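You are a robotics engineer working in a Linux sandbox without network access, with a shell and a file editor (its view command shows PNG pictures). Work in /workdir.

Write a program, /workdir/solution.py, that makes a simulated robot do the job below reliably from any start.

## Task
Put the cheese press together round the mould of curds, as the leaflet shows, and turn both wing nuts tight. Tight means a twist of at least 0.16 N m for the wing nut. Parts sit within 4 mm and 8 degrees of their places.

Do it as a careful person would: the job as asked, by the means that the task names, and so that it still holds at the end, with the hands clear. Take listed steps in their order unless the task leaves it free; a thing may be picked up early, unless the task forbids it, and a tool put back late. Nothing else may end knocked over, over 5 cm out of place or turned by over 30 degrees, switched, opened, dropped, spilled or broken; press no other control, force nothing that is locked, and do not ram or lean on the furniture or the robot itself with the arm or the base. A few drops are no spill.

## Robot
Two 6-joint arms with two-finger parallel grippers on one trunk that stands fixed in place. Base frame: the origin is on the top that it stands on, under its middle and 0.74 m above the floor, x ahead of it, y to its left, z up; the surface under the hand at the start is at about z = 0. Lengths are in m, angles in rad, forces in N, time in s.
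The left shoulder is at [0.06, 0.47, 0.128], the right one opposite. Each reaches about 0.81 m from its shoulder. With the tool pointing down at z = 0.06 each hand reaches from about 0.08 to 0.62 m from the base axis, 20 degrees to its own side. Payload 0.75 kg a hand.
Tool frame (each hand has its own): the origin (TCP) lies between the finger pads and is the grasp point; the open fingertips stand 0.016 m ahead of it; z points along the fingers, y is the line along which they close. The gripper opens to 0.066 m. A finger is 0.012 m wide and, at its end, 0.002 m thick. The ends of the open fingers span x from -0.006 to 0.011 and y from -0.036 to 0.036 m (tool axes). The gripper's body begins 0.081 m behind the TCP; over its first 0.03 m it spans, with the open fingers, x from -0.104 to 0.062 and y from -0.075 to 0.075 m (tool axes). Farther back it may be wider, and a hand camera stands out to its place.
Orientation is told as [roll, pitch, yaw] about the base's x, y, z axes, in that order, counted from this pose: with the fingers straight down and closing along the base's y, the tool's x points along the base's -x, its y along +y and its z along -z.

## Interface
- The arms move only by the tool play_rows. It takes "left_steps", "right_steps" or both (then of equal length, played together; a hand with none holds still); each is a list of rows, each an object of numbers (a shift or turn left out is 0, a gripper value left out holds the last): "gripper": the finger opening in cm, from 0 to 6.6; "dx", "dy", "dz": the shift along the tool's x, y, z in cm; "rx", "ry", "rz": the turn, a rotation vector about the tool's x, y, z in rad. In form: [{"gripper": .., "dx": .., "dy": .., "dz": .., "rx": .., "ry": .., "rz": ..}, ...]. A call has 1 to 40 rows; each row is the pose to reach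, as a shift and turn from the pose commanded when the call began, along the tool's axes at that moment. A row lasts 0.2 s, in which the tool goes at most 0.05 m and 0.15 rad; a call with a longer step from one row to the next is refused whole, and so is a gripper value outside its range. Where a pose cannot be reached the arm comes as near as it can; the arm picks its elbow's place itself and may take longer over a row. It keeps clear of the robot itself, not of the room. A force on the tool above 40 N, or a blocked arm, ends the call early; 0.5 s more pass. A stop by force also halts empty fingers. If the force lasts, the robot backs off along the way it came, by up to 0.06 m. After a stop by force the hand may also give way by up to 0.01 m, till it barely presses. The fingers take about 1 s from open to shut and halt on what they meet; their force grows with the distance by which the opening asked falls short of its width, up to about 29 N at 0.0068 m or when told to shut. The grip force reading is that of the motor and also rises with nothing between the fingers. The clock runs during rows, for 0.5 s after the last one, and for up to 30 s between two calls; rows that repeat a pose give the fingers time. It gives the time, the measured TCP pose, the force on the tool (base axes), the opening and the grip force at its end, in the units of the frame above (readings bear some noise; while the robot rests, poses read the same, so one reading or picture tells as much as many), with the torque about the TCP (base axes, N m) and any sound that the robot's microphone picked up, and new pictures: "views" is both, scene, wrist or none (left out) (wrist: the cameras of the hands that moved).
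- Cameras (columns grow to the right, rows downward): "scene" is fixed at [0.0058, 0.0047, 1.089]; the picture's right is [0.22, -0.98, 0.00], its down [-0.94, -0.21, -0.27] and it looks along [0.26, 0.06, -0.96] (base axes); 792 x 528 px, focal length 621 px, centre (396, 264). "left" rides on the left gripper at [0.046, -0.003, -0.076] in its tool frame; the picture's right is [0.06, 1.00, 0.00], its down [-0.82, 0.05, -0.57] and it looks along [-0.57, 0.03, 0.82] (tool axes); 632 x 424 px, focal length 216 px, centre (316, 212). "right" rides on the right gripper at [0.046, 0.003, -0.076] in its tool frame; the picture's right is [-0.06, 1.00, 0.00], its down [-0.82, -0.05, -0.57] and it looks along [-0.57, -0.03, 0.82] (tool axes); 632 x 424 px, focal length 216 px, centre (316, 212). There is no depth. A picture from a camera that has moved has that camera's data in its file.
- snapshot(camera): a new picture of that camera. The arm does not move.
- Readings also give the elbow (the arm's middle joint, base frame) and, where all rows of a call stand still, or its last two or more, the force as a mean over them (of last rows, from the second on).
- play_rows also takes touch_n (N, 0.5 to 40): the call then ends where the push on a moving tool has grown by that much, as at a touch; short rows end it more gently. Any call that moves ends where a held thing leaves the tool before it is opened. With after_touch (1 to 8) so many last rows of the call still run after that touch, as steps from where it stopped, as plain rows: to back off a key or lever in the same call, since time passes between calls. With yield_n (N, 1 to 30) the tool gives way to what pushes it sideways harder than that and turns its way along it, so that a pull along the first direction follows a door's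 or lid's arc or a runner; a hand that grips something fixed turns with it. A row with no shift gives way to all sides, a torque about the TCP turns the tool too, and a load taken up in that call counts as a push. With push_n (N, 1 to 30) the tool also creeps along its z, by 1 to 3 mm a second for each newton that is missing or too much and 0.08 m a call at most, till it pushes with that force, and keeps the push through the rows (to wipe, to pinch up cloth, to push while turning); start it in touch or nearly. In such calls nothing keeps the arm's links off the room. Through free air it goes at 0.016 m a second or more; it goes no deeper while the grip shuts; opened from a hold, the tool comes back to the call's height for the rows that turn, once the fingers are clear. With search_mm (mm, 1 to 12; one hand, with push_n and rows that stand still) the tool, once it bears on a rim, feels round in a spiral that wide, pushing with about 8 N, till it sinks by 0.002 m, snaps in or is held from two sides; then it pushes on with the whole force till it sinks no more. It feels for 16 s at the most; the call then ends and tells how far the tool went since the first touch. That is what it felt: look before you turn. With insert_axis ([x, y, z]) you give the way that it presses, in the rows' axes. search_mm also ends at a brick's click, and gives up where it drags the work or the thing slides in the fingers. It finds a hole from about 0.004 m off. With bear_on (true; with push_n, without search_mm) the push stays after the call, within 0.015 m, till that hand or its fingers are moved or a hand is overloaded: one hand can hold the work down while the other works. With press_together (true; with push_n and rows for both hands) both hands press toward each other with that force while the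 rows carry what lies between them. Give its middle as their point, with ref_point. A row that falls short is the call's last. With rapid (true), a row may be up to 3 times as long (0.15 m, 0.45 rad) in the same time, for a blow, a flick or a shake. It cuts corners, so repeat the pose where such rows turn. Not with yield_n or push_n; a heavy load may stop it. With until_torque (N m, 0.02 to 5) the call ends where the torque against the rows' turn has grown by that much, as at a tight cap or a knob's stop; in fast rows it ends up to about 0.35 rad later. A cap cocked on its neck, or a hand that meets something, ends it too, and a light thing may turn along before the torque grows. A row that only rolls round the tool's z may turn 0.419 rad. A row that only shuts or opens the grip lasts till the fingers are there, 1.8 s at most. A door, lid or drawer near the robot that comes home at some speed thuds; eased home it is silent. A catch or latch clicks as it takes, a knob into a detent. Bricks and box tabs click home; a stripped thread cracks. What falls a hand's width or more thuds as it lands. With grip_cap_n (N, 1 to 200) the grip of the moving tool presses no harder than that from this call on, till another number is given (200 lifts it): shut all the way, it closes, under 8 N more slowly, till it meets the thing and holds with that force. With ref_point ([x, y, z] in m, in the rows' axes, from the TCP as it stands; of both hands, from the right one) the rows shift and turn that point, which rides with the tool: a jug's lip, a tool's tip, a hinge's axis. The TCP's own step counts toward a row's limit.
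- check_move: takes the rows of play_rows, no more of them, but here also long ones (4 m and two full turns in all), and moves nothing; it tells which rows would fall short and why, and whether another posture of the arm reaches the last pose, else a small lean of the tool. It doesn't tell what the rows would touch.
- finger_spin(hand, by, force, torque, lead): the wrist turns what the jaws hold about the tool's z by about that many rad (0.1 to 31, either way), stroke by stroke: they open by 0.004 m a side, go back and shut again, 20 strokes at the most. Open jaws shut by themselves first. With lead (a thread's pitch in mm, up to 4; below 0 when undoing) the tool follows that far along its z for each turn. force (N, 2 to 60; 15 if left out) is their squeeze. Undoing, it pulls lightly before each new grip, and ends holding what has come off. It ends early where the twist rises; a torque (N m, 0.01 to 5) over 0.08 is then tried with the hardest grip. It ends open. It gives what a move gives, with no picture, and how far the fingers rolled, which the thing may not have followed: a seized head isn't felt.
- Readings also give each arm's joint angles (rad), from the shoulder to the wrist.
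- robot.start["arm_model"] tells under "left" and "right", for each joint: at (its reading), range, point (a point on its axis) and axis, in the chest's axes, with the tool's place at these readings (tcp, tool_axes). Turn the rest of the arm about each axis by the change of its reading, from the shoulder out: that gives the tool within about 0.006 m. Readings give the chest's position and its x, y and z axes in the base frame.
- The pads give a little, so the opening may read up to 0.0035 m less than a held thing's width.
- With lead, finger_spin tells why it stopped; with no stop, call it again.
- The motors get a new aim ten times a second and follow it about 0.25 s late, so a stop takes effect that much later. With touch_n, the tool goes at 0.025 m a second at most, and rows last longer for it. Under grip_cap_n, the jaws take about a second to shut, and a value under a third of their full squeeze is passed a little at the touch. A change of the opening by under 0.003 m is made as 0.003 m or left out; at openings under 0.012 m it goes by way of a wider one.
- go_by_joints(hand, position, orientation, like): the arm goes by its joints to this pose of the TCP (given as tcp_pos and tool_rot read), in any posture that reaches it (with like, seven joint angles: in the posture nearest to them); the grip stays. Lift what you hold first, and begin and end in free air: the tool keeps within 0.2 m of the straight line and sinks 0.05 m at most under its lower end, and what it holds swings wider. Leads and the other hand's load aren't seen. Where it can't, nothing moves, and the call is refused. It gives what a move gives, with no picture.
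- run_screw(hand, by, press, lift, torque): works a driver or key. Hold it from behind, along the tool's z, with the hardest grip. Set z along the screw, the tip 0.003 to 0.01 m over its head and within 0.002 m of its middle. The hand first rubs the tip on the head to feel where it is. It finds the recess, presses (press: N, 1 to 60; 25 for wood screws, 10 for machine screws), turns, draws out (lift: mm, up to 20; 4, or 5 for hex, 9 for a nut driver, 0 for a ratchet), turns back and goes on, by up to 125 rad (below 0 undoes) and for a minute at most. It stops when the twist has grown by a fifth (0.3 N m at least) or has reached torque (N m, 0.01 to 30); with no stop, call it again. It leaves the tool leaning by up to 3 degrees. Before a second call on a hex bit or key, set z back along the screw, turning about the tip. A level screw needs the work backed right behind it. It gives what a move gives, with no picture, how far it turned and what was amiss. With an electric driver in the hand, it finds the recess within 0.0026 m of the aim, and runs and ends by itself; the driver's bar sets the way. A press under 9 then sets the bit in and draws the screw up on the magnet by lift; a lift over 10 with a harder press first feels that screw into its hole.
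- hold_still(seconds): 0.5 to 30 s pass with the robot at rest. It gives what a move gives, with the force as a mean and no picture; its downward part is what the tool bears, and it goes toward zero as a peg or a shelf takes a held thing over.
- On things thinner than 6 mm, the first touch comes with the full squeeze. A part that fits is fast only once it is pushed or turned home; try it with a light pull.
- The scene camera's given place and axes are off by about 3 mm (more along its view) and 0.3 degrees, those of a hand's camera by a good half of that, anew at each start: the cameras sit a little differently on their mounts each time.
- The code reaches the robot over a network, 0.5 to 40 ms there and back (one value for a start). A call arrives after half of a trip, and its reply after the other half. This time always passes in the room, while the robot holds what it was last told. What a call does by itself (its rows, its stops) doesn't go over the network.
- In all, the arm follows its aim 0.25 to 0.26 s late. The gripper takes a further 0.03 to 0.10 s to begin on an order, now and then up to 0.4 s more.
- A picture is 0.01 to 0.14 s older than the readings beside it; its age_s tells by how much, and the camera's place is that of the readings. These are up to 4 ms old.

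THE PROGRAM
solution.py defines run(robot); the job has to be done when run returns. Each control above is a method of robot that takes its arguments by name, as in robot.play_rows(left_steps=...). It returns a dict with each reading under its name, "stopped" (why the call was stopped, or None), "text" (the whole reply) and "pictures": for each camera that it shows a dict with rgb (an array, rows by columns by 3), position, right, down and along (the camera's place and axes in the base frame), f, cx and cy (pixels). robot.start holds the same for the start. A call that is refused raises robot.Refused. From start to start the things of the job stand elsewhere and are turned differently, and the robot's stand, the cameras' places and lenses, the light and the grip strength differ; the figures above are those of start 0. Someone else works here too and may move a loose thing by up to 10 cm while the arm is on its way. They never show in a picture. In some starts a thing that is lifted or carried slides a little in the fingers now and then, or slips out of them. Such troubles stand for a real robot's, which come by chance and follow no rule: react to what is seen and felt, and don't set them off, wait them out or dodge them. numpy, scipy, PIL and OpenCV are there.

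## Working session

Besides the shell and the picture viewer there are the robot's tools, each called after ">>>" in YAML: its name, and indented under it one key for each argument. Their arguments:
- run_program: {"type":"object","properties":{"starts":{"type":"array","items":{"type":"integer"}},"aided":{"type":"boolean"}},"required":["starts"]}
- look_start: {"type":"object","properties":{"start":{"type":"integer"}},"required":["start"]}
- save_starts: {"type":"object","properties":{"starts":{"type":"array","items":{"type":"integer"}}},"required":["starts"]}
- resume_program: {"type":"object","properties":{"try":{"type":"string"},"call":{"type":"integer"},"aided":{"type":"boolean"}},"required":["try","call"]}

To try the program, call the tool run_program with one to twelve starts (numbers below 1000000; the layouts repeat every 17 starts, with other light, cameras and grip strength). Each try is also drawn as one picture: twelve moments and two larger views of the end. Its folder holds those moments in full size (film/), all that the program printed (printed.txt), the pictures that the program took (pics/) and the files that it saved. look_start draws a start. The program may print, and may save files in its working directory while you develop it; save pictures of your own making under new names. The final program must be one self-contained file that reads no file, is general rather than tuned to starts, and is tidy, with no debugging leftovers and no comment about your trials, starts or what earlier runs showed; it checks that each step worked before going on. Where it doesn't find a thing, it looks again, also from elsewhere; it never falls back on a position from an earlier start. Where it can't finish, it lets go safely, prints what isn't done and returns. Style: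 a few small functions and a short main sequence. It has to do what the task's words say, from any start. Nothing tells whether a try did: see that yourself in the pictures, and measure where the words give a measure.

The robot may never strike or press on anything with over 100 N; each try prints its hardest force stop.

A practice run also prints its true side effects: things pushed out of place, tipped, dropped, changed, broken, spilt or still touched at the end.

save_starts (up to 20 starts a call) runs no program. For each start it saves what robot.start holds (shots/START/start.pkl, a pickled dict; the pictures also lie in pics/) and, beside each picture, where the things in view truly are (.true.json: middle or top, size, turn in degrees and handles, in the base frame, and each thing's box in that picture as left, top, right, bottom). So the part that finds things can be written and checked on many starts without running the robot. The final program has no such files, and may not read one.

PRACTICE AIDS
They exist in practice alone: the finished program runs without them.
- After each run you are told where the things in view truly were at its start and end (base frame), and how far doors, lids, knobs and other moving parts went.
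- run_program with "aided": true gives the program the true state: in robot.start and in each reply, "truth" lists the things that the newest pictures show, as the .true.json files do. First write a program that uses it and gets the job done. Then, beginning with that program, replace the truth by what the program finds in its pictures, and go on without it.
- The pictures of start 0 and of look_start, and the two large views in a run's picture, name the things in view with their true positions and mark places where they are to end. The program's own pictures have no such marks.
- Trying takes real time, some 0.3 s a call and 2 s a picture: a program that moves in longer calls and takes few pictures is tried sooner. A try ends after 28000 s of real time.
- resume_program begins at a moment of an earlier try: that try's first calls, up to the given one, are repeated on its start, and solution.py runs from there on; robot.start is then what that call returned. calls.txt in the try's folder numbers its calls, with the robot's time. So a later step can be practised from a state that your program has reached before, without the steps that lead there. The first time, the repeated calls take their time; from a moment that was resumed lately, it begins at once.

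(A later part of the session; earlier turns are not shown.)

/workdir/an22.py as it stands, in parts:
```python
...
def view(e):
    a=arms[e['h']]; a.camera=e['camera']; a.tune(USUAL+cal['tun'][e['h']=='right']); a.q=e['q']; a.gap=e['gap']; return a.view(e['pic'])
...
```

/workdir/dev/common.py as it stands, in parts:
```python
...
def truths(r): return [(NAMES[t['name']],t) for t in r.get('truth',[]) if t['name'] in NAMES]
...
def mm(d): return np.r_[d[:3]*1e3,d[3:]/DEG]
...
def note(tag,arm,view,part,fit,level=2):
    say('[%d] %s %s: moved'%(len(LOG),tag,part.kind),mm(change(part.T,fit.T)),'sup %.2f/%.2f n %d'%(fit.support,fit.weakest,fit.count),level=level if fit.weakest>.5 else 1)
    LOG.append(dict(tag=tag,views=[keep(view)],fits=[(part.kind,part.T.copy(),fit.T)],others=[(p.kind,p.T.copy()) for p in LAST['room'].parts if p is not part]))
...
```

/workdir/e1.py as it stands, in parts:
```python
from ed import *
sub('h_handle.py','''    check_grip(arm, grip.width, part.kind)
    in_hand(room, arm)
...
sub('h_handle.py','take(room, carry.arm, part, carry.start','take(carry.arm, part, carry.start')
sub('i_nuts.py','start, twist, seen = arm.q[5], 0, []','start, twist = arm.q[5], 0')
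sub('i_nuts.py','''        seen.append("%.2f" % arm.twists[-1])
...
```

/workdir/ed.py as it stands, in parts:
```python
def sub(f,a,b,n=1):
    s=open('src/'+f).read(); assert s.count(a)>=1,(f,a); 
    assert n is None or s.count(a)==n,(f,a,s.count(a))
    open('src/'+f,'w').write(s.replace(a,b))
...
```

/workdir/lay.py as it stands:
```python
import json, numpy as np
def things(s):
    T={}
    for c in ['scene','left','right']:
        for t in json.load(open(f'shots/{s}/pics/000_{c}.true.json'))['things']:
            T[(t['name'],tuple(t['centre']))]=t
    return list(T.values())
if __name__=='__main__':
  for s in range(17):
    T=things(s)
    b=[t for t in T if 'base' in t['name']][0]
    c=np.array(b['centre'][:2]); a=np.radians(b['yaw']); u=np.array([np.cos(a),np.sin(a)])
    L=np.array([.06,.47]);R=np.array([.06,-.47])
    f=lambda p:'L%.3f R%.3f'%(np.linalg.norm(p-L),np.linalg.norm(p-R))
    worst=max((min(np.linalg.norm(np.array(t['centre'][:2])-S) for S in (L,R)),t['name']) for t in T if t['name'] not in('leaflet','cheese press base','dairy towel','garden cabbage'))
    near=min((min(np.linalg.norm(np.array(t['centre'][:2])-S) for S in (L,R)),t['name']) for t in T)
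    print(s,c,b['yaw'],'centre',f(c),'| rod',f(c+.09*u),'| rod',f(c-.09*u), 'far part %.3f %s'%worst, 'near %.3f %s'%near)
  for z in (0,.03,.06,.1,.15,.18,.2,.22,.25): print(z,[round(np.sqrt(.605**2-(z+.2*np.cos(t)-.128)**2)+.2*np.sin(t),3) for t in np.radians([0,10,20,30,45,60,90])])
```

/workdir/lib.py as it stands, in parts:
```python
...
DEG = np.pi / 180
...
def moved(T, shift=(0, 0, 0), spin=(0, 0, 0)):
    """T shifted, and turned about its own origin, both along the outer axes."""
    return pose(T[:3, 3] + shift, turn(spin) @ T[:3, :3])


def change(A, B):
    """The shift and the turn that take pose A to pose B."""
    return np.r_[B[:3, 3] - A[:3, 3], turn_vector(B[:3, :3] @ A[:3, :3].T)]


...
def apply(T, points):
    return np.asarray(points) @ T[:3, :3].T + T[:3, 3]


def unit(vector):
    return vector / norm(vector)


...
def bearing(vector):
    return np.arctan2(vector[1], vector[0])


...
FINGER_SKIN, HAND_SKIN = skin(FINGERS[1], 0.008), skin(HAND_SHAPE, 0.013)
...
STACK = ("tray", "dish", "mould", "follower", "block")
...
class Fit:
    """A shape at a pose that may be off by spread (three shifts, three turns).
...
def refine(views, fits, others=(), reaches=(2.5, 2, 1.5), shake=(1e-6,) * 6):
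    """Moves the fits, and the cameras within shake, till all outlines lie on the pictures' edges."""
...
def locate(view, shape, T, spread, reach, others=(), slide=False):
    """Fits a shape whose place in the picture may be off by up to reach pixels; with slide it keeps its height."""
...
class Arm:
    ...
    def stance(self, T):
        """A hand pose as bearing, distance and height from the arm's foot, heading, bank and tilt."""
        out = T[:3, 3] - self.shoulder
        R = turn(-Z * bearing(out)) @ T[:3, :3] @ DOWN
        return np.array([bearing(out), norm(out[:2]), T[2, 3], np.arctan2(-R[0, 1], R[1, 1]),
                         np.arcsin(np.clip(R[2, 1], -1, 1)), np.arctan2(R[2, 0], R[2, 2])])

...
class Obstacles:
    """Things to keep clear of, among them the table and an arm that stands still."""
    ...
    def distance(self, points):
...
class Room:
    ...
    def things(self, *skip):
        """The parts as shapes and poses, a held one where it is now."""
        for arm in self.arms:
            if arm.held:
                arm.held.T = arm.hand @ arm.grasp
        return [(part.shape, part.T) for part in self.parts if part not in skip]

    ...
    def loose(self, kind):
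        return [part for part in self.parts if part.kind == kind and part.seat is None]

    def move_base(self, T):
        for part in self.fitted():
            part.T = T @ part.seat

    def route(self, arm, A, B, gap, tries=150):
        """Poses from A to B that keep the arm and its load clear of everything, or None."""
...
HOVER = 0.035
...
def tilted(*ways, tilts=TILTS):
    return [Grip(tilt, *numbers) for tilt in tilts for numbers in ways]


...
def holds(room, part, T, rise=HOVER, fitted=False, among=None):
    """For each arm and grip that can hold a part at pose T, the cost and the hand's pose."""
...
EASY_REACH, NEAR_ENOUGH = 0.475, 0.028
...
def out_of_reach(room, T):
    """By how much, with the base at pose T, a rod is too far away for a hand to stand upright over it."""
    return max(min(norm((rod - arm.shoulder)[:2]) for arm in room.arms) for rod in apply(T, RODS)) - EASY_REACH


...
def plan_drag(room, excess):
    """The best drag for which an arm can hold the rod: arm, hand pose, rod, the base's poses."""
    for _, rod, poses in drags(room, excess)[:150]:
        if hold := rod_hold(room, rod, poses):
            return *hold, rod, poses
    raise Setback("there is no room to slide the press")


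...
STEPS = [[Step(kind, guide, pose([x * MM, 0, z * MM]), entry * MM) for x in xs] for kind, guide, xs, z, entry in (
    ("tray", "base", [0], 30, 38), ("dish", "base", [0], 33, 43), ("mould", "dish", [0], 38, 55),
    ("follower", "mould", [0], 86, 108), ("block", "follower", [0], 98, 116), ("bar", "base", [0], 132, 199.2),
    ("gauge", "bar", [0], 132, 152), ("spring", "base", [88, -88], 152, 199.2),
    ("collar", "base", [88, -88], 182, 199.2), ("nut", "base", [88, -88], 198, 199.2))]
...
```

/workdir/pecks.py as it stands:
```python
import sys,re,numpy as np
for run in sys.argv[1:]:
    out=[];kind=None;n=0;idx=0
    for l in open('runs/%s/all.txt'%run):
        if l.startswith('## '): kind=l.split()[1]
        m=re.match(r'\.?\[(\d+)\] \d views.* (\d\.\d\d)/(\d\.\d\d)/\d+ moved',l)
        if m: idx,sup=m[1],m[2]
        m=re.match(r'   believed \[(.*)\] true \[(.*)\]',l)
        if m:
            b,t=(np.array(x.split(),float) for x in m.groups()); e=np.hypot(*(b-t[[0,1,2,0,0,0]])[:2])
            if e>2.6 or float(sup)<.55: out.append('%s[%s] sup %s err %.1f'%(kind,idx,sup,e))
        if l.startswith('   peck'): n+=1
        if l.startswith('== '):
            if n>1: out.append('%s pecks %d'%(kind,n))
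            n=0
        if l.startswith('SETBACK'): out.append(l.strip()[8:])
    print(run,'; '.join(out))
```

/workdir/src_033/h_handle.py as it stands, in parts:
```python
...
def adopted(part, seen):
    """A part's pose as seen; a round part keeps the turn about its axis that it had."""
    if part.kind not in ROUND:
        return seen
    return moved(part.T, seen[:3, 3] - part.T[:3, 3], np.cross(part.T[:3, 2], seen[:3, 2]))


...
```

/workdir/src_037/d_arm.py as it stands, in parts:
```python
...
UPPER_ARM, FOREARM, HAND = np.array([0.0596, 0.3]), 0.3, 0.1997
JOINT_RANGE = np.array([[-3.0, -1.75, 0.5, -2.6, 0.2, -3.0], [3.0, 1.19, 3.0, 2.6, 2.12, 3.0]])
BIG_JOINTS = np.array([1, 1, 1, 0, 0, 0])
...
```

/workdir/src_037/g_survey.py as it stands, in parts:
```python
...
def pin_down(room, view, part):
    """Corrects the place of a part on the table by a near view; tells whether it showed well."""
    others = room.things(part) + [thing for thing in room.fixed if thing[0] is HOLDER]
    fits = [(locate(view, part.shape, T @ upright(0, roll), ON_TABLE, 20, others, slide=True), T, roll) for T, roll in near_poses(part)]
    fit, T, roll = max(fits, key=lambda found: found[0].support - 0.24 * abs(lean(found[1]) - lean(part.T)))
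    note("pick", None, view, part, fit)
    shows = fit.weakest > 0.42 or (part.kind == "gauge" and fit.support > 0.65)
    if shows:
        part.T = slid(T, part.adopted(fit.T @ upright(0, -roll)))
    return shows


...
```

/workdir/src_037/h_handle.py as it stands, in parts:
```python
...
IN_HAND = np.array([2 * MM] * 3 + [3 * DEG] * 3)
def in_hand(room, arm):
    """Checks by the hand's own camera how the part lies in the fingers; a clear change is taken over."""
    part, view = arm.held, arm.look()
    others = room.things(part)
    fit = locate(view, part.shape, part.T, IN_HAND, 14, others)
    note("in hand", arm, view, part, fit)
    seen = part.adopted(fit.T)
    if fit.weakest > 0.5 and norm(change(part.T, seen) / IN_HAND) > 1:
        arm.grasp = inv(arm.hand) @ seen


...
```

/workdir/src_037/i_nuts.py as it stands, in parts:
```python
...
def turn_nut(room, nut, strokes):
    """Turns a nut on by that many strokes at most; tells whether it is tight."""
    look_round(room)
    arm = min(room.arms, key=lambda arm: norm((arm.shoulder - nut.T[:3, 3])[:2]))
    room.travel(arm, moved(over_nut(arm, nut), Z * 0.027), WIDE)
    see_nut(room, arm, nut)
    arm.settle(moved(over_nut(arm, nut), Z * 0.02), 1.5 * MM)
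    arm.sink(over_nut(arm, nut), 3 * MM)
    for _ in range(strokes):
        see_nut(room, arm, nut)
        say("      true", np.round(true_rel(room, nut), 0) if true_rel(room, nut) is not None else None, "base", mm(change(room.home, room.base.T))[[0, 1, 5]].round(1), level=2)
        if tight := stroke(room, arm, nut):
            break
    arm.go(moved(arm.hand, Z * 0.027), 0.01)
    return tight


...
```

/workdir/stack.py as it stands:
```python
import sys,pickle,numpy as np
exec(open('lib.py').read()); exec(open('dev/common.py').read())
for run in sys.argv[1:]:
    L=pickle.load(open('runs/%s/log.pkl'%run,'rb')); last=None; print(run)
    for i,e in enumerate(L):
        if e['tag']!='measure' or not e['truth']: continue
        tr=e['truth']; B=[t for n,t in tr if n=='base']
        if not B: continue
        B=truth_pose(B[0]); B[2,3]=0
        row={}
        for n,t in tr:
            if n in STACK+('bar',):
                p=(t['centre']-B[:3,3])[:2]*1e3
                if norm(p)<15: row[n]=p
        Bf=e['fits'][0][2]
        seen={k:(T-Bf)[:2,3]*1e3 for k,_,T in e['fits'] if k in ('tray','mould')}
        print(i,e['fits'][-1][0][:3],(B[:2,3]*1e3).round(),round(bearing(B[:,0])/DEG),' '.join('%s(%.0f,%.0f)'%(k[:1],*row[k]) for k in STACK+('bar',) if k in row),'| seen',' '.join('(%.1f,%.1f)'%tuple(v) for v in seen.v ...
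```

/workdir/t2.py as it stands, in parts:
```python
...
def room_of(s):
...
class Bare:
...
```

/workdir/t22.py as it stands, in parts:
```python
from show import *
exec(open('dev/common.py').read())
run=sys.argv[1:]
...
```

```bash
cd /workdir && python - <<'E'
from ed import *
sub('d_arm.py','[3.0, 1.19, 3.0, 2.6, 2.12, 3.0]','[3.0, 1.19, 2.62, 2.6, 2.12, 3.0]')
sub('g_survey.py','''    """Corrects the place of a part on the table by a near view; tells whether it showed well."""
''','''    """Corrects the place of a part on the table by a near view; tells whether it showed well.

    From low down, a nut shows only that it is there, not just how it lies.
    """
''')
sub('g_survey.py','ON_TABLE, 20, others, slide=True), T, roll)','ON_TABLE, 20, others), T, roll)')
sub('g_survey.py','''    shows = fit.weakest > 0.42 or (part.kind == "gauge" and fit.support > 0.65)
    if shows:
''','''    shows = fit.support > 0.52 and (fit.weakest > 0.3 or part.kind == "gauge")
    if shows and (part.kind != "nut" or unit((view.T - part.T)[:3, 3])[2] > 0.55):
''')
sub('h_handle.py','''    fit = locate(view, part.shape, part.T, IN_HAND, 14, others)
    note("in hand", arm, view, part, fit)
    seen = part.adopted(fit.T)
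    if fit.weakest > 0.5 and norm(change(part.T, seen) / IN_HAND) > 1:
        arm.grasp = inv(arm.hand) @ seen
''','''    as_taken = refine([view], [Fit(part.shape, part.T, IN_HAND)], others)
    fit = locate(view, part.shape, part.T, IN_HAND, 14, others)
    note("in hand", arm, view, part, fit, level=2)
    if fit.weakest > 0.5 and fit.support > as_taken.support + 0.08:
        arm.grasp = inv(arm.hand) @ part.adopted(fit.T)
''')
sub('i_nuts.py','"base", mm(change(room.home, room.base.T))[[0, 1, 5]].round(1), level=2)','"base", mm(change(room.home, room.base.T))[[0, 1, 5]].round(1), true_stack(room), level=2)')
open('dev/common.py','a').write('''def true_stack(room):
    tr=dict(sum((truths(r) for r in room.robot.shots[-1:]),[]))
    return ' '.join('%s(%.0f,%.0f)'%(k[0],*(np.array(tr[k]['centre'])-tr['base']['centre'])[:2]*1e3) for k in STACK+('bar',) if k in tr and 'base' in tr)
''')
E
./build.sh dev/common.py dev/e12.py; timeout 570 python t2.py all 2>&1 | sed 's/[a-z]*:[lr][-0-9]*>[-0-9]*\/[0-5] //g' | cut -c1-200
```

```text
0 DRAG l 0.119>-0.001 12cm nut:r18>18/17RELAY nut:l50>-40/10RELAY nut:r0>0/18RELAY nut:r50>-40/10RELAY DRAG l 0.120>0.008 12cm | 50s
1 gau:l78>78/7 DRAG l 0.169>-0.003 18cm nut:r50>-40/9RELAY nut:l50>-40/9RELAY DRAG l 0.180>0.016 17cm | 23s
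2 DRAG l 0.053>-0.002 6cm nut:l18>18/18RELAY nut:l-42>48/10RELAY nut:r18>18/17RELAY nut:r50>-40/9RELAY DRAG r 0.060>0.004 6cm | 50s
3 DRAG l 0.074>-0.003 8cm nut:l50>-40/10RELAY nut:r50>-40/10RELAY DRAG l 0.080>0.006 8cm | 25s
4 DRAG r 0.047>-0.002 8cm nut:r50>-40/10RELAY nut:l50>-40/10RELAY DRAG r 0.080>0.006 8cm | 24s
5 nut:l50>-40/9RELAY nut:r50>-40/9RELAY | 23s
6 DRAG r 0.131>-0.003 15cm nut:l50>-40/10RELAY nut:l50>-40/10RELAY DRAG r 0.150>0.010 15cm | 25s
7 DRAG l 0.053>-0.003 6cm nut:l50>-40/9RELAY nut:r-42>48/10RELAY DRAG l 0.060>0.004 6cm | 25s
8 DRAG r 0.059>-0.001 6cm nut:l50>-40/9RELAY nut:r-42>48/10RELAY DRAG r 0.060>0.004 6cm | 26s
9 DRAG r 0.154>-0.003 18cm nut:r50>-40/9RELAY nut:l50>-40/10RELAY DRAG r 0.180>0.013 18cm | 29s
10 DRAG l 0.125>-0.000 13cm nut:l50>-40/10RELAY nut:r-42>48/10RELAY DRAG l 0.130>0.013 12cm | 25s
11 DRAG l 0.142>0.001 15cm nut:l50>-40/10RELAY nut:r50>-40/10RELAY DRAG l 0.150>0.010 15cm | 23s
12 DRAG l 0.123>-0.005 13cm nut:r0>0/16RELAY nut:l50>-40/10RELAY nut:r50>-40/9RELAY DRAG l 0.130>0.009 13cm | 36s
13 nut:l-35>-35/17RELAY nut:r50>-40/9RELAY nut:l50>-40/9RELAY | 37s
14 nut:l50>-40/9RELAY nut:r-18>-18/17RELAY nut:r50>-40/9RELAY | 39s
15 FAIL Setback('no gauge can be found') | 6s
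16 nut:r50>-40/10RELAY nut:l-42>48/10RELAY | 24s
```

>>> run_program:
  starts: [1,3,7,8,10,17,22,23]
  aided: true

```text
start 1: the program ran to its end; ended at 3004 s after 1737 calls; force stops 0; side effects: none; picture: runs/038_start1/film.png
truly, at the start (base frame, m): cheese press base middle [0.486, -0.084, 0.1], turned 79.0 degrees; drip tray middle [0.457, 0.138, 0.007], turned 91.0 degrees; draining dish middle [0.276, 0.071, 0.011], turned -29.0 degrees; curd mould middle [0.284, -0.281, 0.035], turned -124.0 degrees; wooden follower middle [0.484, -0.296, 0.015], turned -120.0 degrees; pusher block middle [0.144, -0.302, 0.017], turned -39.0 degrees; pressure bar middle [0.229, -0.139, 0.01], turned -20.0 degrees; pressure gauge middle [0.405, 0.275, 0.036], turned -90.0 degrees; press spring middle [0.573, 0.28, 0.015], turned 46.0 degrees; brass collar middle [0.212, 0.283, 0.004], turned 25.0 degrees; press spring middle [0.466, -0.459, 0.015], turned -92.0 degrees; brass collar middle [0.276, -0.396, 0.004], turned 17.0 degrees; wing nut middle [0.297, 0.212, 0.008], turned -168.0 degrees; wing nut middle [0.364, -0.391, 0.008], turned 64.0 degrees; leaflet middle [0.694, -0.07, 0.133], turned -90.0 degrees
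truly, at the end (base frame, m): cheese press base middle [0.473, -0.081, 0.1], turned 75.0 degrees; drip tray middle [0.473, -0.081, 0.037], turned 16.0 degrees; draining dish middle [0.472, -0.084, 0.044], turned -58.0 degrees; curd mould middle [0.473, -0.085, 0.073], turned -50.0 degrees; wooden follower middle [0.473, -0.084, 0.101], turned -88.0 degrees; pusher block middle [0.473, -0.083, 0.115], turned 82.0 degrees; pressure bar middle [0.473, -0.081, 0.142], turned 75.0 degrees; pressure gauge middle [0.472, -0.081, 0.166], turned -104.0 degrees; press spring middle [0.496, 0.004, 0.167], turned 75.0 degrees; brass collar middle [0.496, 0.004, 0.186], turned 132.0 degrees; press spring middle [0.449, -0.166, 0.167], turned 16.0 degrees; brass collar middle [0.449, -0.166, 0.186], turned 151.0 degrees; wing nut middle [0.497, 0.004, 0.202], turned -163.0 degrees; wing nut middle [0.45, -0.165, 0.202], turned -10.0 degrees
done

start 3: the program ran to its end; ended at 3030 s after 1834 calls; force stops 0; side effects: none; picture: runs/038_start3/film.png
truly, at the start (base frame, m): cheese press base middle [0.312, 0.038, 0.1], turned -179.0 degrees; drip tray middle [0.396, 0.199, 0.007], turned -98.0 degrees; draining dish middle [0.127, 0.29, 0.011], turned 20.0 degrees; curd mould middle [0.305, -0.336, 0.035], turned -154.0 degrees; wooden follower middle [0.467, -0.117, 0.015], turned 119.0 degrees; pusher block middle [0.006, -0.275, 0.017], turned -96.0 degrees; pressure bar middle [0.12, -0.053, 0.01], turned -99.0 degrees; pressure gauge middle [0.355, 0.325, 0.036], turned -90.0 degrees; press spring middle [0.292, 0.246, 0.015], turned 165.0 degrees; brass collar middle [0.088, 0.155, 0.004], turned 104.0 degrees; press spring middle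 [0.092, -0.286, 0.015], turned 3.0 degrees; brass collar middle [0.25, -0.088, 0.004], turned -62.0 degrees; wing nut middle [0.306, 0.4, 0.008], turned -176.0 degrees; wing nut middle [0.441, -0.283, 0.008], turned -44.0 degrees; leaflet middle [0.644, -0.02, 0.133], turned -90.0 degrees
truly, at the end (base frame, m): cheese press base middle [0.314, 0.05, 0.1], turned -178.0 degrees; drip tray middle [0.314, 0.049, 0.037], turned -36.0 degrees; draining dish middle [0.315, 0.05, 0.044], turned 168.0 degrees; curd mould middle [0.315, 0.049, 0.073], turned 149.0 degrees; wooden follower middle [0.316, 0.049, 0.101], turned 108.0 degrees; pusher block middle [0.315, 0.048, 0.115], turned 72.0 degrees; pressure bar middle [0.315, 0.05, 0.142], turned 2.0 degrees; pressure gauge middle [0.315, 0.049, 0.166], turned -178.0 degrees; press spring middle [0.403, 0.053, 0.167], turned -119.0 degrees; brass collar middle [0.403, 0.053, 0.186], turned -135.0 degrees; brass collar middle [0.227, 0.047, 0.186], turned -89.0 degrees; wing nut middle [0.226, 0.047, 0.202], turned -106.0 degrees; wing nut middle [0.402, 0.053, 0.202], turned -74.0 degrees; dairy towel middle [0.63, -0.42, 0.008], turned -82.0 degrees
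done

start 7: the program ran to its end; ended at 3050 s after 1806 calls; force stops 0; side effects: none; picture: runs/038_start7/film.png
truly, at the start (base frame, m): cheese press base middle [0.346, -0.06, 0.1], turned -92.0 degrees; drip tray middle [0.462, 0.14, 0.007], turned 84.0 degrees; draining dish middle [0.284, 0.168, 0.011], turned -72.0 degrees; curd mould middle [0.509, -0.079, 0.035], turned -53.0 degrees; wooden follower middle [0.277, -0.515, 0.015], turned -51.0 degrees; pusher block middle [0.399, -0.347, 0.017], turned -29.0 degrees; pressure bar middle [0.161, -0.158, 0.01], turned 51.0 degrees; pressure gauge middle [0.405, 0.275, 0.036], turned -90.0 degrees; press spring middle [0.145, 0.298, 0.015], turned -56.0 degrees; brass collar middle [0.149, 0.159, 0.004], turned 143.0 degrees; press spring middle [0.335, -0.229, 0.015], turned -109.0 degrees; brass collar middle [0.216, -0.31, 0.004], turned 177.0 degrees; wing nut middle [0.536, 0.264, 0.008], turned -31.0 degrees; wing nut middle [0.295, -0.393, 0.008], turned 125.0 degrees; leaflet middle [0.695, -0.062, 0.133], turned -90.0 degrees
truly, at the end (base frame, m): cheese press base middle [0.35, -0.048, 0.1], turned -94.0 degrees; drip tray middle [0.35, -0.048, 0.037], turned 108.0 degrees; draining dish middle [0.351, -0.048, 0.044], turned -164.0 degrees; curd mould middle [0.351, -0.048, 0.073], turned -46.0 degrees; wooden follower middle [0.351, -0.047, 0.101], turned 129.0 degrees; pusher block middle [0.351, -0.047, 0.115], turned 9.0 degrees; pressure bar middle [0.349, -0.047, 0.142], turned 86.0 degrees; pressure gauge middle [0.349, -0.047, 0.166], turned -94.0 degrees; press spring middle [0.356, 0.041, 0.167], turned 178.0 degrees; brass collar middle [0.356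, 0.041, 0.186], turned 64.0 degrees; brass collar middle [0.343, -0.134, 0.186], turned 52.0 degrees; wing nut middle [0.357, 0.04, 0.202], turned -64.0 degrees; wing nut middle [0.343, -0.135, 0.202], turned 66.0 degrees
Setback: the left arm was stopped in row 5 (left hand): the held thing left the tool; the commanded pose is now the measured one
Setback: no collar can be found
Setback: the right arm was stopped in row 5 (right hand): the held thing left the tool; the commanded pose is now the measured one
done

start 8: the program ran to its end; ended at 3175 s after 1812 calls; force stops 0; side effects: none; picture: runs/038_start8/film.png
truly, at the start (base frame, m): cheese press base middle [0.326, -0.056, 0.1], turned 171.0 degrees; drip tray middle [0.449, 0.13, 0.007], turned -104.0 degrees; draining dish middle [0.282, 0.133, 0.011], turned -72.0 degrees; curd mould middle [0.281, -0.317, 0.035], turned -81.0 degrees; wooden follower middle [0.427, -0.238, 0.015], turned 2.0 degrees; pusher block middle [0.08, -0.286, 0.017], turned 102.0 degrees; pressure bar middle [0.162, -0.075, 0.01], turned -91.0 degrees; pressure gauge middle [0.355, 0.275, 0.036], turned -90.0 degrees; press spring middle [0.089, 0.231, 0.015], turned -39.0 degrees; brass collar middle [0.1, 0.275, 0.004], turned -11.0 degrees; press spring middle [0.372, -0.468, 0.015], turned 125.0 degrees; brass collar middle [0.083, -0.04, 0.004], turned -153.0 degrees; wing nut middle [0.174, 0.113, 0.008], turned 139.0 degrees; wing nut middle [0.186, -0.42, 0.008], turned 12.0 degrees; leaflet middle [0.644, -0.071, 0.133], turned -89.0 degrees
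truly, at the end (base frame, m): cheese press base middle [0.33, -0.059, 0.1], turned 169.0 degrees; drip tray middle [0.33, -0.06, 0.037], turned -102.0 degrees; draining dish middle [0.329, -0.059, 0.044], turned -9.0 degrees; curd mould middle [0.33, -0.059, 0.073], turned -169.0 degrees; wooden follower middle [0.33, -0.059, 0.101], turned -11.0 degrees; pusher block middle [0.329, -0.059, 0.115], turned -105.0 degrees; pressure bar middle [0.329, -0.059, 0.142], turned 169.0 degrees; pressure gauge middle [0.329, -0.059, 0.166], turned 169.0 degrees; press spring middle [0.243, -0.043, 0.167], turned 103.0 degrees; brass collar middle [0.243, -0.043, 0.186], turned 135.0 degrees; press spring middle [0.416, -0.076, 0.167], turned -93.0 degrees; brass collar middle [0.416, -0.076, 0.186], turned 123.0 degrees; wing nut middle [0.244, -0.043, 0.202], turned -128.0 degrees; wing nut middle [0.417, -0.076, 0.202], turned -120.0 degrees; dairy towel middle [0.63, -0.47, 0.008], turned -82.0 degrees
Setback: the spring does not lie as it did
Setback: the fingers do not get round the collar
Setback: the fingers do not get round the nut
Setback: the fingers do not get round the nut
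done

start 10: the program ran to its end; ended at 3448 s after 1920 calls; force stops 0; side effects: none; picture: runs/038_start10/film.png
truly, at the start (base frame, m): cheese press base middle [0.392, 0.048, 0.1], turned -4.0 degrees; drip tray middle [0.438, 0.239, 0.007], turned 7.0 degrees; draining dish middle [0.244, 0.268, 0.011], turned -84.0 degrees; curd mould middle [0.34, -0.224, 0.035], turned 151.0 degrees; wooden follower middle [0.491, -0.192, 0.015], turned -114.0 degrees; pusher block middle [0.469, -0.383, 0.017], turned -162.0 degrees; pressure bar middle [0.195, 0.027, 0.01], turned -86.0 degrees; pressure gauge middle [0.405, 0.375, 0.036], turned -90.0 degrees; press spring middle [0.277, 0.368, 0.015], turned 50.0 degrees; brass collar middle [0.471, 0.432, 0.004], turned 80.0 degrees; press spring middle [0.385, -0.119, 0.015], turned 14.0 degrees; brass collar middle [0.171, -0.377, 0.004], turned 8.0 degrees; wing nut middle [0.086, 0.246, 0.008], turned -106.0 degrees; wing nut middle [0.092, -0.225, 0.008], turned -100.0 degrees; leaflet middle [0.67, 0.046, 0.133], turned -90.0 degrees
truly, at the end (base frame, m): cheese press base middle [0.391, 0.053, 0.1], turned 0.0 degrees; drip tray middle [0.391, 0.052, 0.037], turned 68.0 degrees; draining dish middle [0.391, 0.052, 0.044], turned 25.0 degrees; curd mould middle [0.391, 0.052, 0.073], turned 105.0 degrees; wooden follower middle [0.391, 0.051, 0.101], turned -111.0 degrees; pusher block middle [0.391, 0.052, 0.115], turned -159.0 degrees; pressure bar middle [0.39, 0.053, 0.142], turned -180.0 degrees; pressure gauge middle [0.39, 0.052, 0.166], turned -179.0 degrees; press spring middle [0.478, 0.053, 0.167], turned -78.0 degrees; brass collar middle [0.478, 0.054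, 0.186], turned 119.0 degrees; brass collar middle [0.302, 0.051, 0.186], turned -180.0 degrees; wing nut middle [0.479, 0.053, 0.202], turned -66.0 degrees; wing nut middle [0.303, 0.052, 0.202], turned 89.0 degrees
Setback: the tray does not lie as it did
Setback: no tray can be found
Setback: the gauge does not lie as it did
Setback: the fingers do not get round the collar
done

start 17: the program ran to its end; ended at 3583 s after 2015 calls; force stops 0; side effects: none; picture: runs/038_start17/film.png
truly, at the start (base frame, m): cheese press base middle [0.403, 0.064, 0.1], turned -2.0 degrees; drip tray middle [0.453, 0.24, 0.007], turned -72.0 degrees; draining dish middle [0.222, 0.278, 0.011], turned -42.0 degrees; curd mould middle [0.354, -0.346, 0.035], turned 22.0 degrees; wooden follower middle [0.465, -0.198, 0.015], turned -154.0 degrees; pusher block middle [0.073, -0.169, 0.017], turned 125.0 degrees; pressure bar middle [0.213, -0.013, 0.01], turned -100.0 degrees; pressure gauge middle [0.405, 0.375, 0.036], turned -90.0 degrees; press spring middle [0.336, 0.482, 0.015], turned -72.0 degrees; brass collar middle [0.28, 0.445, 0.004], turned -169.0 degrees; press spring middle [0.414, -0.068, 0.015], turned 82.0 degrees; brass collar middle [0.08, -0.07, 0.004], turned -104.0 degrees; wing nut middle [0.115, 0.049, 0.008], turned -165.0 degrees; wing nut middle [0.217, -0.264, 0.008], turned -19.0 degrees; leaflet middle [0.684, -0.017, 0.133], turned -90.0 degrees
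truly, at the end (base frame, m): cheese press base middle [0.422, 0.076, 0.1], turned 7.0 degrees; drip tray middle [0.422, 0.075, 0.037], turned -34.0 degrees; draining dish middle [0.423, 0.076, 0.044], turned 75.0 degrees; curd mould middle [0.423, 0.075, 0.073], turned -30.0 degrees; wooden follower middle [0.423, 0.075, 0.101], turned -146.0 degrees; pusher block middle [0.423, 0.075, 0.115], turned 166.0 degrees; pressure bar middle [0.421, 0.075, 0.142], turned 8.0 degrees; pressure gauge middle [0.421, 0.075, 0.166], turned -172.0 degrees; press spring middle [0.508, 0.087, 0.167], turned -8.0 degrees; brass collar middle [0.334, 0.064, 0.186], turned -75.0 degrees; press spring middle [0.334, 0.063, 0.167], turned 58.0 degrees; brass collar middle [0.508, 0.087, 0.186], turned 9.0 degrees; wing nut middle [0.509, 0.087, 0.202], turned 111.0 degrees; wing nut middle [0.334, 0.064, 0.202], turned -80.0 degrees
Setback: there is no room to slide the press
Setback: there is no room to slide the press
Setback: there is no room to slide the press
Setback: there is no room to slide the press
Setback: there is no room to slide the press
Setback: there is no room to slide the press
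Setback: there is no room to slide the press
Setback: there is no room to slide the press
NOT DONE leave the press where it stood

start 22: the program ran to its end; ended at 2739 s after 1617 calls; force stops 0; side effects: none; picture: runs/038_start22/film.png
truly, at the start (base frame, m): cheese press base middle [0.268, 0.017, 0.1], turned -90.0 degrees; drip tray middle [0.551, 0.378, 0.007], turned 179.0 degrees; draining dish middle [0.169, 0.316, 0.011], turned 104.0 degrees; curd mould middle [0.282, -0.239, 0.035], turned 174.0 degrees; wooden follower middle [0.451, 0.049, 0.015], turned 95.0 degrees; pusher block middle [0.409, -0.203, 0.017], turned -161.0 degrees; pressure bar middle [0.114, 0.094, 0.01], turned 108.0 degrees; pressure gauge middle [0.355, 0.375, 0.036], turned -90.0 degrees; press spring middle [0.321, 0.202, 0.015], turned -83.0 degrees; brass collar middle [0.467, 0.137, 0.004], turned 171.0 degrees; press spring middle [0.025, -0.14, 0.015], turned -132.0 degrees; brass collar middle [0.123, -0.157, 0.004], turned -57.0 degrees; wing nut middle [0.378, 0.18, 0.008], turned -155.0 degrees; wing nut middle [0.212, -0.33, 0.008], turned 28.0 degrees; leaflet middle [0.636, -0.008, 0.133], turned -93.0 degrees
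truly, at the end (base frame, m): cheese press base middle [0.278, 0.018, 0.1], turned -86.0 degrees; drip tray middle [0.279, 0.018, 0.037], turned 125.0 degrees; draining dish middle [0.279, 0.017, 0.044], turned -7.0 degrees; curd mould middle [0.28, 0.018, 0.073], turned -124.0 degrees; wooden follower middle [0.28, 0.018, 0.101], turned 87.0 degrees; pusher block middle [0.281, 0.018, 0.115], turned -130.0 degrees; pressure bar middle [0.279, 0.017, 0.142], turned 94.0 degrees; pressure gauge middle [0.279, 0.017, 0.166], turned -87.0 degrees; press spring middle [0.273, 0.105, 0.167], turned -71.0 degrees; brass collar middle [0.273, 0.105, 0.186], turned 162.0 degrees; brass collar middle [0.285, -0.07, 0.186], turned -141.0 degrees; wing nut middle [0.273, 0.106, 0.202], turned -51.0 degrees; wing nut middle [0.284, -0.07, 0.202], turned -95.0 degrees
done

start 23: the program ran to its end; ended at 3201 s after 1898 calls; force stops 0; side effects: none; picture: runs/038_start23/film.png
truly, at the start (base frame, m): cheese press base middle [0.405, -0.042, 0.1], turned -3.0 degrees; drip tray middle [0.446, 0.144, 0.007], turned -52.0 degrees; draining dish middle [0.22, 0.145, 0.011], turned -2.0 degrees; curd mould middle [0.337, -0.201, 0.035], turned -89.0 degrees; wooden follower middle [0.427, -0.446, 0.015], turned 134.0 degrees; pusher block middle [0.05, -0.217, 0.017], turned 46.0 degrees; pressure bar middle [0.215, -0.07, 0.01], turned -90.0 degrees; pressure gauge middle [0.405, 0.275, 0.036], turned -90.0 degrees; press spring middle [0.543, 0.334, 0.015], turned -22.0 degrees; brass collar middle [0.205, 0.316, 0.004], turned -131.0 degrees; press spring middle [0.449, -0.242, 0.015], turned 157.0 degrees; brass collar middle [0.121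, -0.151, 0.004], turned -29.0 degrees; wing nut middle [0.012, 0.128, 0.008], turned 139.0 degrees; wing nut middle [0.258, 0.016, 0.008], turned 104.0 degrees; leaflet middle [0.678, -0.068, 0.133], turned -88.0 degrees
truly, at the end (base frame, m): cheese press base middle [0.4, -0.068, 0.1], turned -4.0 degrees; drip tray middle [0.401, -0.068, 0.037], turned -11.0 degrees; draining dish middle [0.401, -0.067, 0.044], turned -34.0 degrees; curd mould middle [0.4, -0.068, 0.073], turned -153.0 degrees; wooden follower middle [0.4, -0.068, 0.101], turned 127.0 degrees; pusher block middle [0.399, -0.068, 0.115], turned -122.0 degrees; pressure bar middle [0.399, -0.069, 0.142], turned 176.0 degrees; pressure gauge middle [0.399, -0.068, 0.166], turned 176.0 degrees; press spring middle [0.312, -0.063, 0.167], turned -11.0 degrees; brass collar middle [0.312, -0.063, 0.186], turned -28.0 degrees; press spring middle [0.487, -0.075, 0.167], turned 96.0 degrees; brass collar middle [0.487, -0.075, 0.186], turned -172.0 degrees; wing nut middle [0.488, -0.074, 0.202], turned 61.0 degrees; wing nut middle [0.312, -0.062, 0.202], turned -20.0 degrees
Setback: there is no room to slide the press
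Setback: there is no room to slide the press
Setback: there is no room to slide the press
Setback: there is no room to slide the press
Setback: there is no room to slide the press
Setback: there is no room to slide the press
Setback: there is no room to slide the press
Setback: there is no room to slide the press
NOT DONE leave the press where it stood
```

```bash
cd /workdir; python pecks.py 038_start{1,3,7,8,10,17,22,23} | sed 's/call [0-9]* log [0-9]*: there is no room to slide the press;*//g'; for s in 1 17 23 10; do echo "-- $s"; grep -A5 "^## drag" runs/038_start$s/all.txt | grep "drag\|hauled\|press in" | uniq | cut -c1-110; done; python stack.py 038_start1 | awk 'NR%2==0'; grep "      true" runs/038_start1/all.txt | awk 'NR%3==1' | cut -c1-140
```

```text
038_start1 follower pecks 2; block[66] sup 0.54 err 0.3; block pecks 3; spring pecks 2
038_start3 dish pecks 2; follower[61] sup 0.74 err 3.1; follower pecks 2; block[70] sup 0.53 err 0.9; bar pecks 3
038_start7 call 119 log 31: the left arm was stopped in row 5 (left hand): the held thing left the tool; the commanded pose is now the measured one; call 829 log 109: no collar can be found; call 939 log 123: the right arm was stopped in row 5 (right hand): the held thing left the tool; the commanded pose is now the measured one
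038_start8 dish pecks 2; block[61] sup 0.50 err 1.1; gauge[76] sup 0.94 err 2.8; call 633 log 89: the spring does not lie as it did; call 733 log 102: the fingers do not get round the collar; call 1021 log 139: the fingers do not get round the nut; call 1103 log 147: the fingers do not get round the nut
038_start10 call 135 log 31: the tray does not lie as it did; call 184 log 33: no tray can be found; block[68] sup 0.54 err 0.4; call 605 log 85: the gauge does not lie as it did; collar pecks 2; call 929 log 124: the fingers do not get round the collar
038_start17 mould pecks 8;        
038_start22 block pecks 2
038_start23 collar[102] sup 0.86 err 3.2; collar pecks 6; nut[124] sup 0.60 err 2.8;        
-- 1
## drag left 0.167 > -0.003 18 [-45.29   0.    60.  ]
   hauled [-16.99 -11.49   0.  ] [-7.6 17.5  4.2]
   hauled [-17.33  -7.98   0.  ] [-5.7 21.8  4.9]
   hauled [ 8.35 10.62  0.  ] [5.9 1.4 0.6]
## drag left 0.176 > 0.011 18 [-30.2   0.   60. ]
   hauled [29.91 25.21  0.  ] [-14.3   1.7   1.6]
   hauled [24.01 20.77  0.  ] [-18.3   0.4   0.9]
   hauled [-4.42 -0.12  0.  ] [-14.1   1.    2.2]
-- 17
## drag left 0.124 > -0.005 14 [-60.38   0.    60.  ]
   hauled [-12.41  -6.86  -0.  ] [16.8 -6.1  0.6]
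   hauled [-8.2  -9.99 -0.  ] [19.3 -1.6 -0.3]
   hauled [ -7.9  -10.04  -0.  ] [19.9  4.1 -0.5]
## drag left 0.144 > 0.014 15 [-60.5   0.   60. ]
   hauled [16.09  6.83  0.  ] [-24.3  15.3   6.5]
   hauled [ 8.07 11.66  0.  ] [-22.8   9.7   4.6]
   hauled [ 8.07 11.7   0.  ] [-23.2   5.2   3.4]
-- 23
## drag right 0.131 > 0.046 22 [-75.51   0.    60.  ]
   hauled [ 2.81 -9.29  0.  ] [  3.6  14.6 -10. ]
   hauled [ 1.79 -2.26  0.  ] [ 1.9 15.  -9. ]
## drag right 0.046 > -0.000 6 [60.66  0.   60.  ]
   hauled [-4.92 -1.3   0.  ] [ 11.5   6.7 -11.4]
## drag right 0.232 > 0.023 22 [-60.77   0.    60.  ]
   hauled [5.6  1.85 0.  ] [ -8.5 -20.    5.9]
-- 10
## drag left 0.121 > -0.003 14 [-60.39   0.    60.  ]
   hauled [-9.37 -3.82  0.  ] [16.1 -6.2  0.3]
   hauled [-5.2  -7.23  0.  ] [18.5 -3.1  0.2]
   hauled [-5.12 -7.26  0.  ] [17.7 -0.3 -0.5]
## drag left 0.135 > 0.013 14 [-60.49   0.    60.  ]
   hauled [11.41  3.78  0.  ] [-21.   14.8   3.8]
   hauled [7.09 7.38 0.  ] [-23.7  11.7   4.2]
   hauled [6.52 7.75 0.  ] [-25.4  11.4   4.8]
37 tra [486. -84.] 79 t(0,0) | seen (-1.1,-0.5)
44 dis [486. -84.] 79 t(1,0) d(-1,-1) | seen (0.6,-0.3)
52 mou [486. -84.] 79 t(1,0) d(1,1) m(1,0) | seen (0.5,-0.4) (0.3,-0.8)
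59 fol [486. -84.] 79 t(1,0) d(1,1) m(0,0) f(-1,-2) | seen (0.6,-0.5) (0.1,-0.4)
66 blo [486. -84.] 79 t(1,0) d(1,1) m(2,1) f(2,0) b(-1,0) | seen (0.7,-0.4) (2.1,0.3)
74 bar [486. -84.] 79 t(1,0) d(1,1) m(2,1) f(2,2) b(1,2) b(-1,0) | seen (0.8,-0.1) (2.3,0.0)
83 gau [486. -84.] 79 t(1,0) d(1,1) m(2,1) f(2,2) b(1,2) b(0,1) | seen (0.4,0.2) (1.1,0.9)
92 spr [486. -84.] 79 t(1,0) d(1,1) m(2,1) f(2,2) b(1,2) b(0,0) | seen (0.9,-0.3) (2.5,1.6)
99 spr [486. -84.] 79 t(1,0) d(1,1) m(2,1) f(2,2) b(2,2) b(0,0) | seen (0.3,0.1) (1.4,0.8)
108 col [486. -84.] 79 t(1,0) d(1,1) m(2,1) f(2,1) b(2,2) b(0,0) | seen (1.0,-0.4) (1.7,0.8)
115 col [486. -84.] 79 t(1,0) d(1,1) m(2,1) f(2,1) b(2,2) b(0,0) | seen (0.6,-0.1) (2.1,0.3)
130 nut [ 412. -176.] 119 t(1,-1) d(2,-4) m(3,-3) f(2,-2) b(2,-2) b(0,-1) | seen (0.7,-0.2) (2.6,-2.7)
.      true [ 88.   0. 198. 220. -45.] base [-75.8 -92.6  40.9] t(0,-1) d(2,-4) m(2,-3) f(2,-3) b(1,-2) b(0,-1)
.      true [ 87.   1. 196. 218. -10.] base [-75.6 -92.8  40.9] t(0,0) d(2,-3) m(2,-2) f(2,-2) b(1,-2) b(0,0)
.      true [ 89.   0. 194. 216. -16.] base [-77.1 -94.3  40.1] t(0,-1) d(2,-4) m(2,-3) f(2,-3) b(1,-2) b(0,-1)
.      true [-88.  -0. 197. 219.  14.] base [-77.9 -95.   40. ] t(0,-1) d(1,-4) m(2,-3) f(1,-3) b(1,-2) b(-1,-1)
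.      true [-88.   1. 195. 217.   6.] base [-78.1 -95.   40.2] t(1,-1) d(2,-4) m(3,-3) f(2,-3) b(2,-2) b(0,-1)
.      true [ 88.  -1. 193. 215. -12.] base [-79.1 -94.7  40.7] t(0,0) d(2,-3) m(2,-2) f(1,-2) b(1,-2) b(-1,0)
.      true [ 88.  -0. 191. 213. -18.] base [-79.9 -96.1  39.6] t(0,-1) d(1,-3) m(2,-3) f(1,-2) b(1,-2) b(-1,-1)
.      true [-88.  -0. 192. 214.  14.] base [-81.  -96.3  40.1] t(0,-1) d(1,-3) m(2,-3) f(1,-3) b(1,-2) b(-1,-1)
.      true [ 88.   0. 191. 213. -83.] base [-81.3 -96.1  40.2] t(1,-1) d(2,-3) m(3,-3) f(2,-2) b(2,-2) b(0,-1)
```

```bash
cd /workdir && cat > t23.py <<'E'
from t2 import *
RIM=tilted(*((0, 0, side * 50.2, 62.5, 7.5, 3, 18) for side in (1, -1)))
def job(s):
    room=room_of(s); room.scene=Bare()
    for steps in STEPS:
        for st,p in zip(steps,room.loose(steps[0].kind)): p.seat=st.seat
        room.move_base(room.base.T)
    for _ in range(5):
        if out_of_reach(room,room.base.T)<NEAR_ENOUGH: break
        room.move_base(plan_drag(room,out_of_reach)[3][-1])
    mould=[p for p in room.parts if p.kind=='mould'][0]
    H=holds(room,mould,mould.T,among=itertools.product(room.arms,RIM)); out=[]
    obs=Obstacles(room.fixed+room.things(mould),table=False)
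    for (arm,grip),(c,hand) in sorted(H.items(),key=lambda x:x[1][0])[:3]:
        r=room.route(arm,arm.hand,moved(hand,Z*HOVER),grip.opening)
        out.append('%s c%.1f %s at %.0f room %.0f %s'%(arm.side[0],c,np.degrees(arm.stance(hand)[3:]).round(),bearing(apply(inv(room.base.T),hand[:3,3]))/DEG,obs.distance(apply(hand,HAND_SKIN))*1e3,bool(r)))
    return '%d n=%d '%(s,len(H))+' | '.join(out)
if __name__=='__main__':
    for r in Pool(2).imap(job,range(17)): print(r,flush=True)
E
python t23.py
```

```text
0 n=15 l c1.8 [-56.   0.  42.] at 128 room 13 True | r c1.8 [ 6.  0. 42.] at -52 room 13 True | l c1.8 [123.   0. -45.] at 123 room 18 True
1 n=12 r c1.8 [-54.   0.  42.] at 128 room 13 True | r c1.9 [125.   0. -45.] at 123 room 18 True | r c1.9 [27.  0. 42.] at 52 room 13 True
2 n=24 l c1.8 [26.  0. 42.] at -52 room 13 True | r c1.9 [-19.   0.  42.] at -128 room 13 True | r c2.0 [78.  0. 42.] at 128 room 13 True
3 n=20 l c1.8 [-51.   0.  42.] at -52 room 13 True | r c1.8 [ 3.  0. 42.] at 128 room 13 True | l c1.9 [128.   0. -45.] at -57 room 18 True
4 n=19 r c1.8 [-40.   0.  42.] at -128 room 13 True | l c1.9 [-94.   0. -45.] at -123 room 18 True | l c1.9 [86.  0. 42.] at -128 room 13 True
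5 n=24 r c1.8 [-27.   0.  42.] at -128 room 13 True | l c1.8 [26.  0. 42.] at -52 room 13 True | l c1.9 [-72.   0.  42.] at 52 room 13 True
6 n=18 l c1.8 [-16.   0.  42.] at 52 room 13 True | r c1.8 [45.  0. 42.] at -128 room 13 True | r c1.9 [-37.   0.  42.] at -52 room 13 True
7 n=24 l c1.8 [21.  0. 42.] at -52 room 13 True | r c1.8 [-18.   0.  42.] at -128 room 13 True | l c2.1 [-158.    0.  -45.] at -57 room 18 True
8 n=20 r c1.8 [50.  0. 42.] at 52 room 13 True | l c1.8 [-4.  0. 42.] at -128 room 13 True | r c1.9 [-130.    0.  -45.] at 57 room 18 True
9 n=24 l c1.8 [-40.   0.  42.] at 128 room 13 True | l c1.8 [44.  0. 42.] at 52 room 13 True | r c1.8 [-79.   0. -45.] at -123 room 18 True
10 n=18 l c1.8 [-53.   0.  42.] at 128 room 13 True | r c1.8 [11.  0. 42.] at -52 room 13 True | l c1.8 [127.   0. -45.] at 123 room 18 True
11 n=20 r c1.8 [-32.   0.  42.] at 52 room 13 True | l c1.9 [ 6.  0. 42.] at 128 room 13 True | l c2.0 [-88.   0. -45.] at 57 room 18 True
12 n=17 l c1.8 [-59.   0.  42.] at -52 room 13 True | l c1.8 [120.   0. -45.] at -57 room 18 True | r c1.9 [ 7.  0. 42.] at 128 room 13 True
13 n=19 l c1.8 [-71.   0.  42.] at 52 room 13 True | l c1.9 [27.  0. 42.] at -52 room 13 True | l c1.9 [108.   0. -45.] at 57 room 18 True
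14 n=18 r c1.8 [57.  0. 42.] at 128 room 13 True | l c1.8 [-73.   0.  42.] at 52 room 13 True | l c1.8 [106.   0. -45.] at 57 room 18 True
15 n=20 l c1.8 [37.  0. 42.] at -52 room 13 True | l c1.9 [-60.   0.  42.] at 52 room 13 True | r c1.9 [ 91.   0. -45.] at -57 room 18 True
16 n=24 r c1.8 [-22.   0.  42.] at -128 room 13 True | l c1.8 [20.  0. 42.] at -52 room 13 True | r c2.1 [158.   0. -45.] at -123 room 18 True
```

```bash
cd /workdir && for s in 8 10; do grep -B9 "do not get round" runs/038_start$s/all.txt | cut -c1-130; done; grep -B3 "gauge does not lie" runs/038_start10/all.txt | cut -c1-130
```

```text
## collar right cost 3.0 pick [ 7.  0. 22.] put [ 1.  0. 22.] 
.[100] pick collar: moved [-0.27  0.32 -0.57  0.52 -0.29  1.1 ] sup 0.89/0.78 n 107
.[101] pick collar: moved [-0.34  0.37 -1.02  0.53  0.17 -0.47] sup 0.85/0.74 n 112
.   settle 9 [ 0.2   4.46 -6.55]
.   sink [  0.71   4.63 -25.85] pressed 1.8 [ 0.8 -6.4 -1.3]
.   sink [  1.59   8.86 -22.98] pressed 3.6 [ 1.1  4.9 -0.1]
.   sink [  0.43   8.14 -22.9 ] pressed 1.8 [ 0.9 -6.8 -1.3]
.   sink [  0.42   7.92 -23.12] pressed 3.6 [ 1.1 -7.3 -1.3]
.   sink [  0.42   7.92 -23.12] pressed 5.4 [ 0.7 -6.1 -0.1]
SETBACK call 733 log 102: the fingers do not get round the collar
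--
.[135] near nut [ 175. -409.] lean 90 score 0.65 off 9
.[136] pick nut: moved [-0.07 -0.03 -0.9  -0.29 -0.1   0.24] sup 0.91/0.83 n 55
## nut right cost 10.1 pick [-68.  -0. -42.] put [-61. -27.  48.] RELAY
.[137] pick nut: moved [ 1.03  0.2   0.75 -0.   -0.16  0.85] sup 0.86/0.80 n 71
.[138] pick nut: moved [-0.16  0.44 -0.57  0.08 -0.   -0.9 ] sup 0.86/0.78 n 84
.   settle 9 [-1.68  1.23 -9.7 ]
.   sink [  0.69   0.19 -34.68] pressed 1.8 [ 2.8  0.5 -3.9]
.   sink [  2.32  -0.58 -38.13] pressed 3.6 [ 0.1  0.3 -5.6]
.   sink [  3.2   -0.61 -41.57] pressed 5.4 [-0.9  1.6 -5.4]
SETBACK call 1021 log 139: the fingers do not get round the nut
--
.[143] near nut [ 427. -227.] lean 0 score 0.54 off 7
.[144] pick nut: moved [-0.05  0.11  0.03 -0.24 -0.12  0.11] sup 0.86/0.83 n 68
## nut right cost 2.6 pick [20.  0.  0.] put [1. 0. 0.] 
.[145] pick nut: moved [ 0.13 -0.13 -0.44 -0.17 -0.38 -0.28] sup 0.64/0.55 n 101
.[146] pick nut: moved [-0.3   0.35 -0.61 -0.15 -0.21  0.44] sup 0.65/0.57 n 106
.   settle 9 [-4.19 -1.71 -6.13]
.   sink [ -2.92  -2.07 -25.33] pressed 1.8 [ 3.6  2.7 -4.4]
.   sink [ -3.06  -2.5  -26.56] pressed 3.6 [ 5.5  3.8 -3. ]
.   sink [ -3.34  -0.98 -27.66] pressed 5.4 [ 1.7  1.5 -4.2]
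SETBACK call 1103 log 147: the fingers do not get round the nut
.[120] near collar [ 179. -374.] lean 0 score 0.85 off 8
.[121] pick collar: moved [-0.09 -0.36  0.84 -0.46  0.15 -5.16] sup 0.98/0.95 n 90
## collar right cost 3.6 pick [-133.    0.   32.] put [ 7.  0. 32.] 
.[122] pick collar: moved [ 0.64  0.66  2.96 -0.54 -0.08  1.28] sup 0.94/0.91 n 117
.[123] pick collar: moved [-0.62  0.67  3.21 -0.88  0.02 -2.93] sup 0.90/0.86 n 124
.   settle 9 [ -7.53   1.63 -19.14]
.   sink [ -7.15   1.34 -51.29] pressed 1.8 [ 1.7 -1.8 -5.2]
.   sink [ -8.87   3.13 -65.48] pressed 3.6 [-2.  -0.5 -4.7]
.   sink [ -7.78   3.66 -79.57] pressed 5.4 [ 1.1 -1.4 -5.7]
SETBACK call 929 log 124: the fingers do not get round the collar
[83] pick gauge: moved [-1.29 -9.58  5.34 -0.26  0.22  3.54] sup 0.22/0.00 n 18
## gauge left cost 2.8 pick [-72.   0.  22.] put [48.  0. 22.] 
[84] pick gauge: moved [-1.84  1.97 -1.59  0.17 -0.15 -3.31] sup 0.07/0.06 n 56
SETBACK call 605 log 85: the gauge does not lie as it did
```

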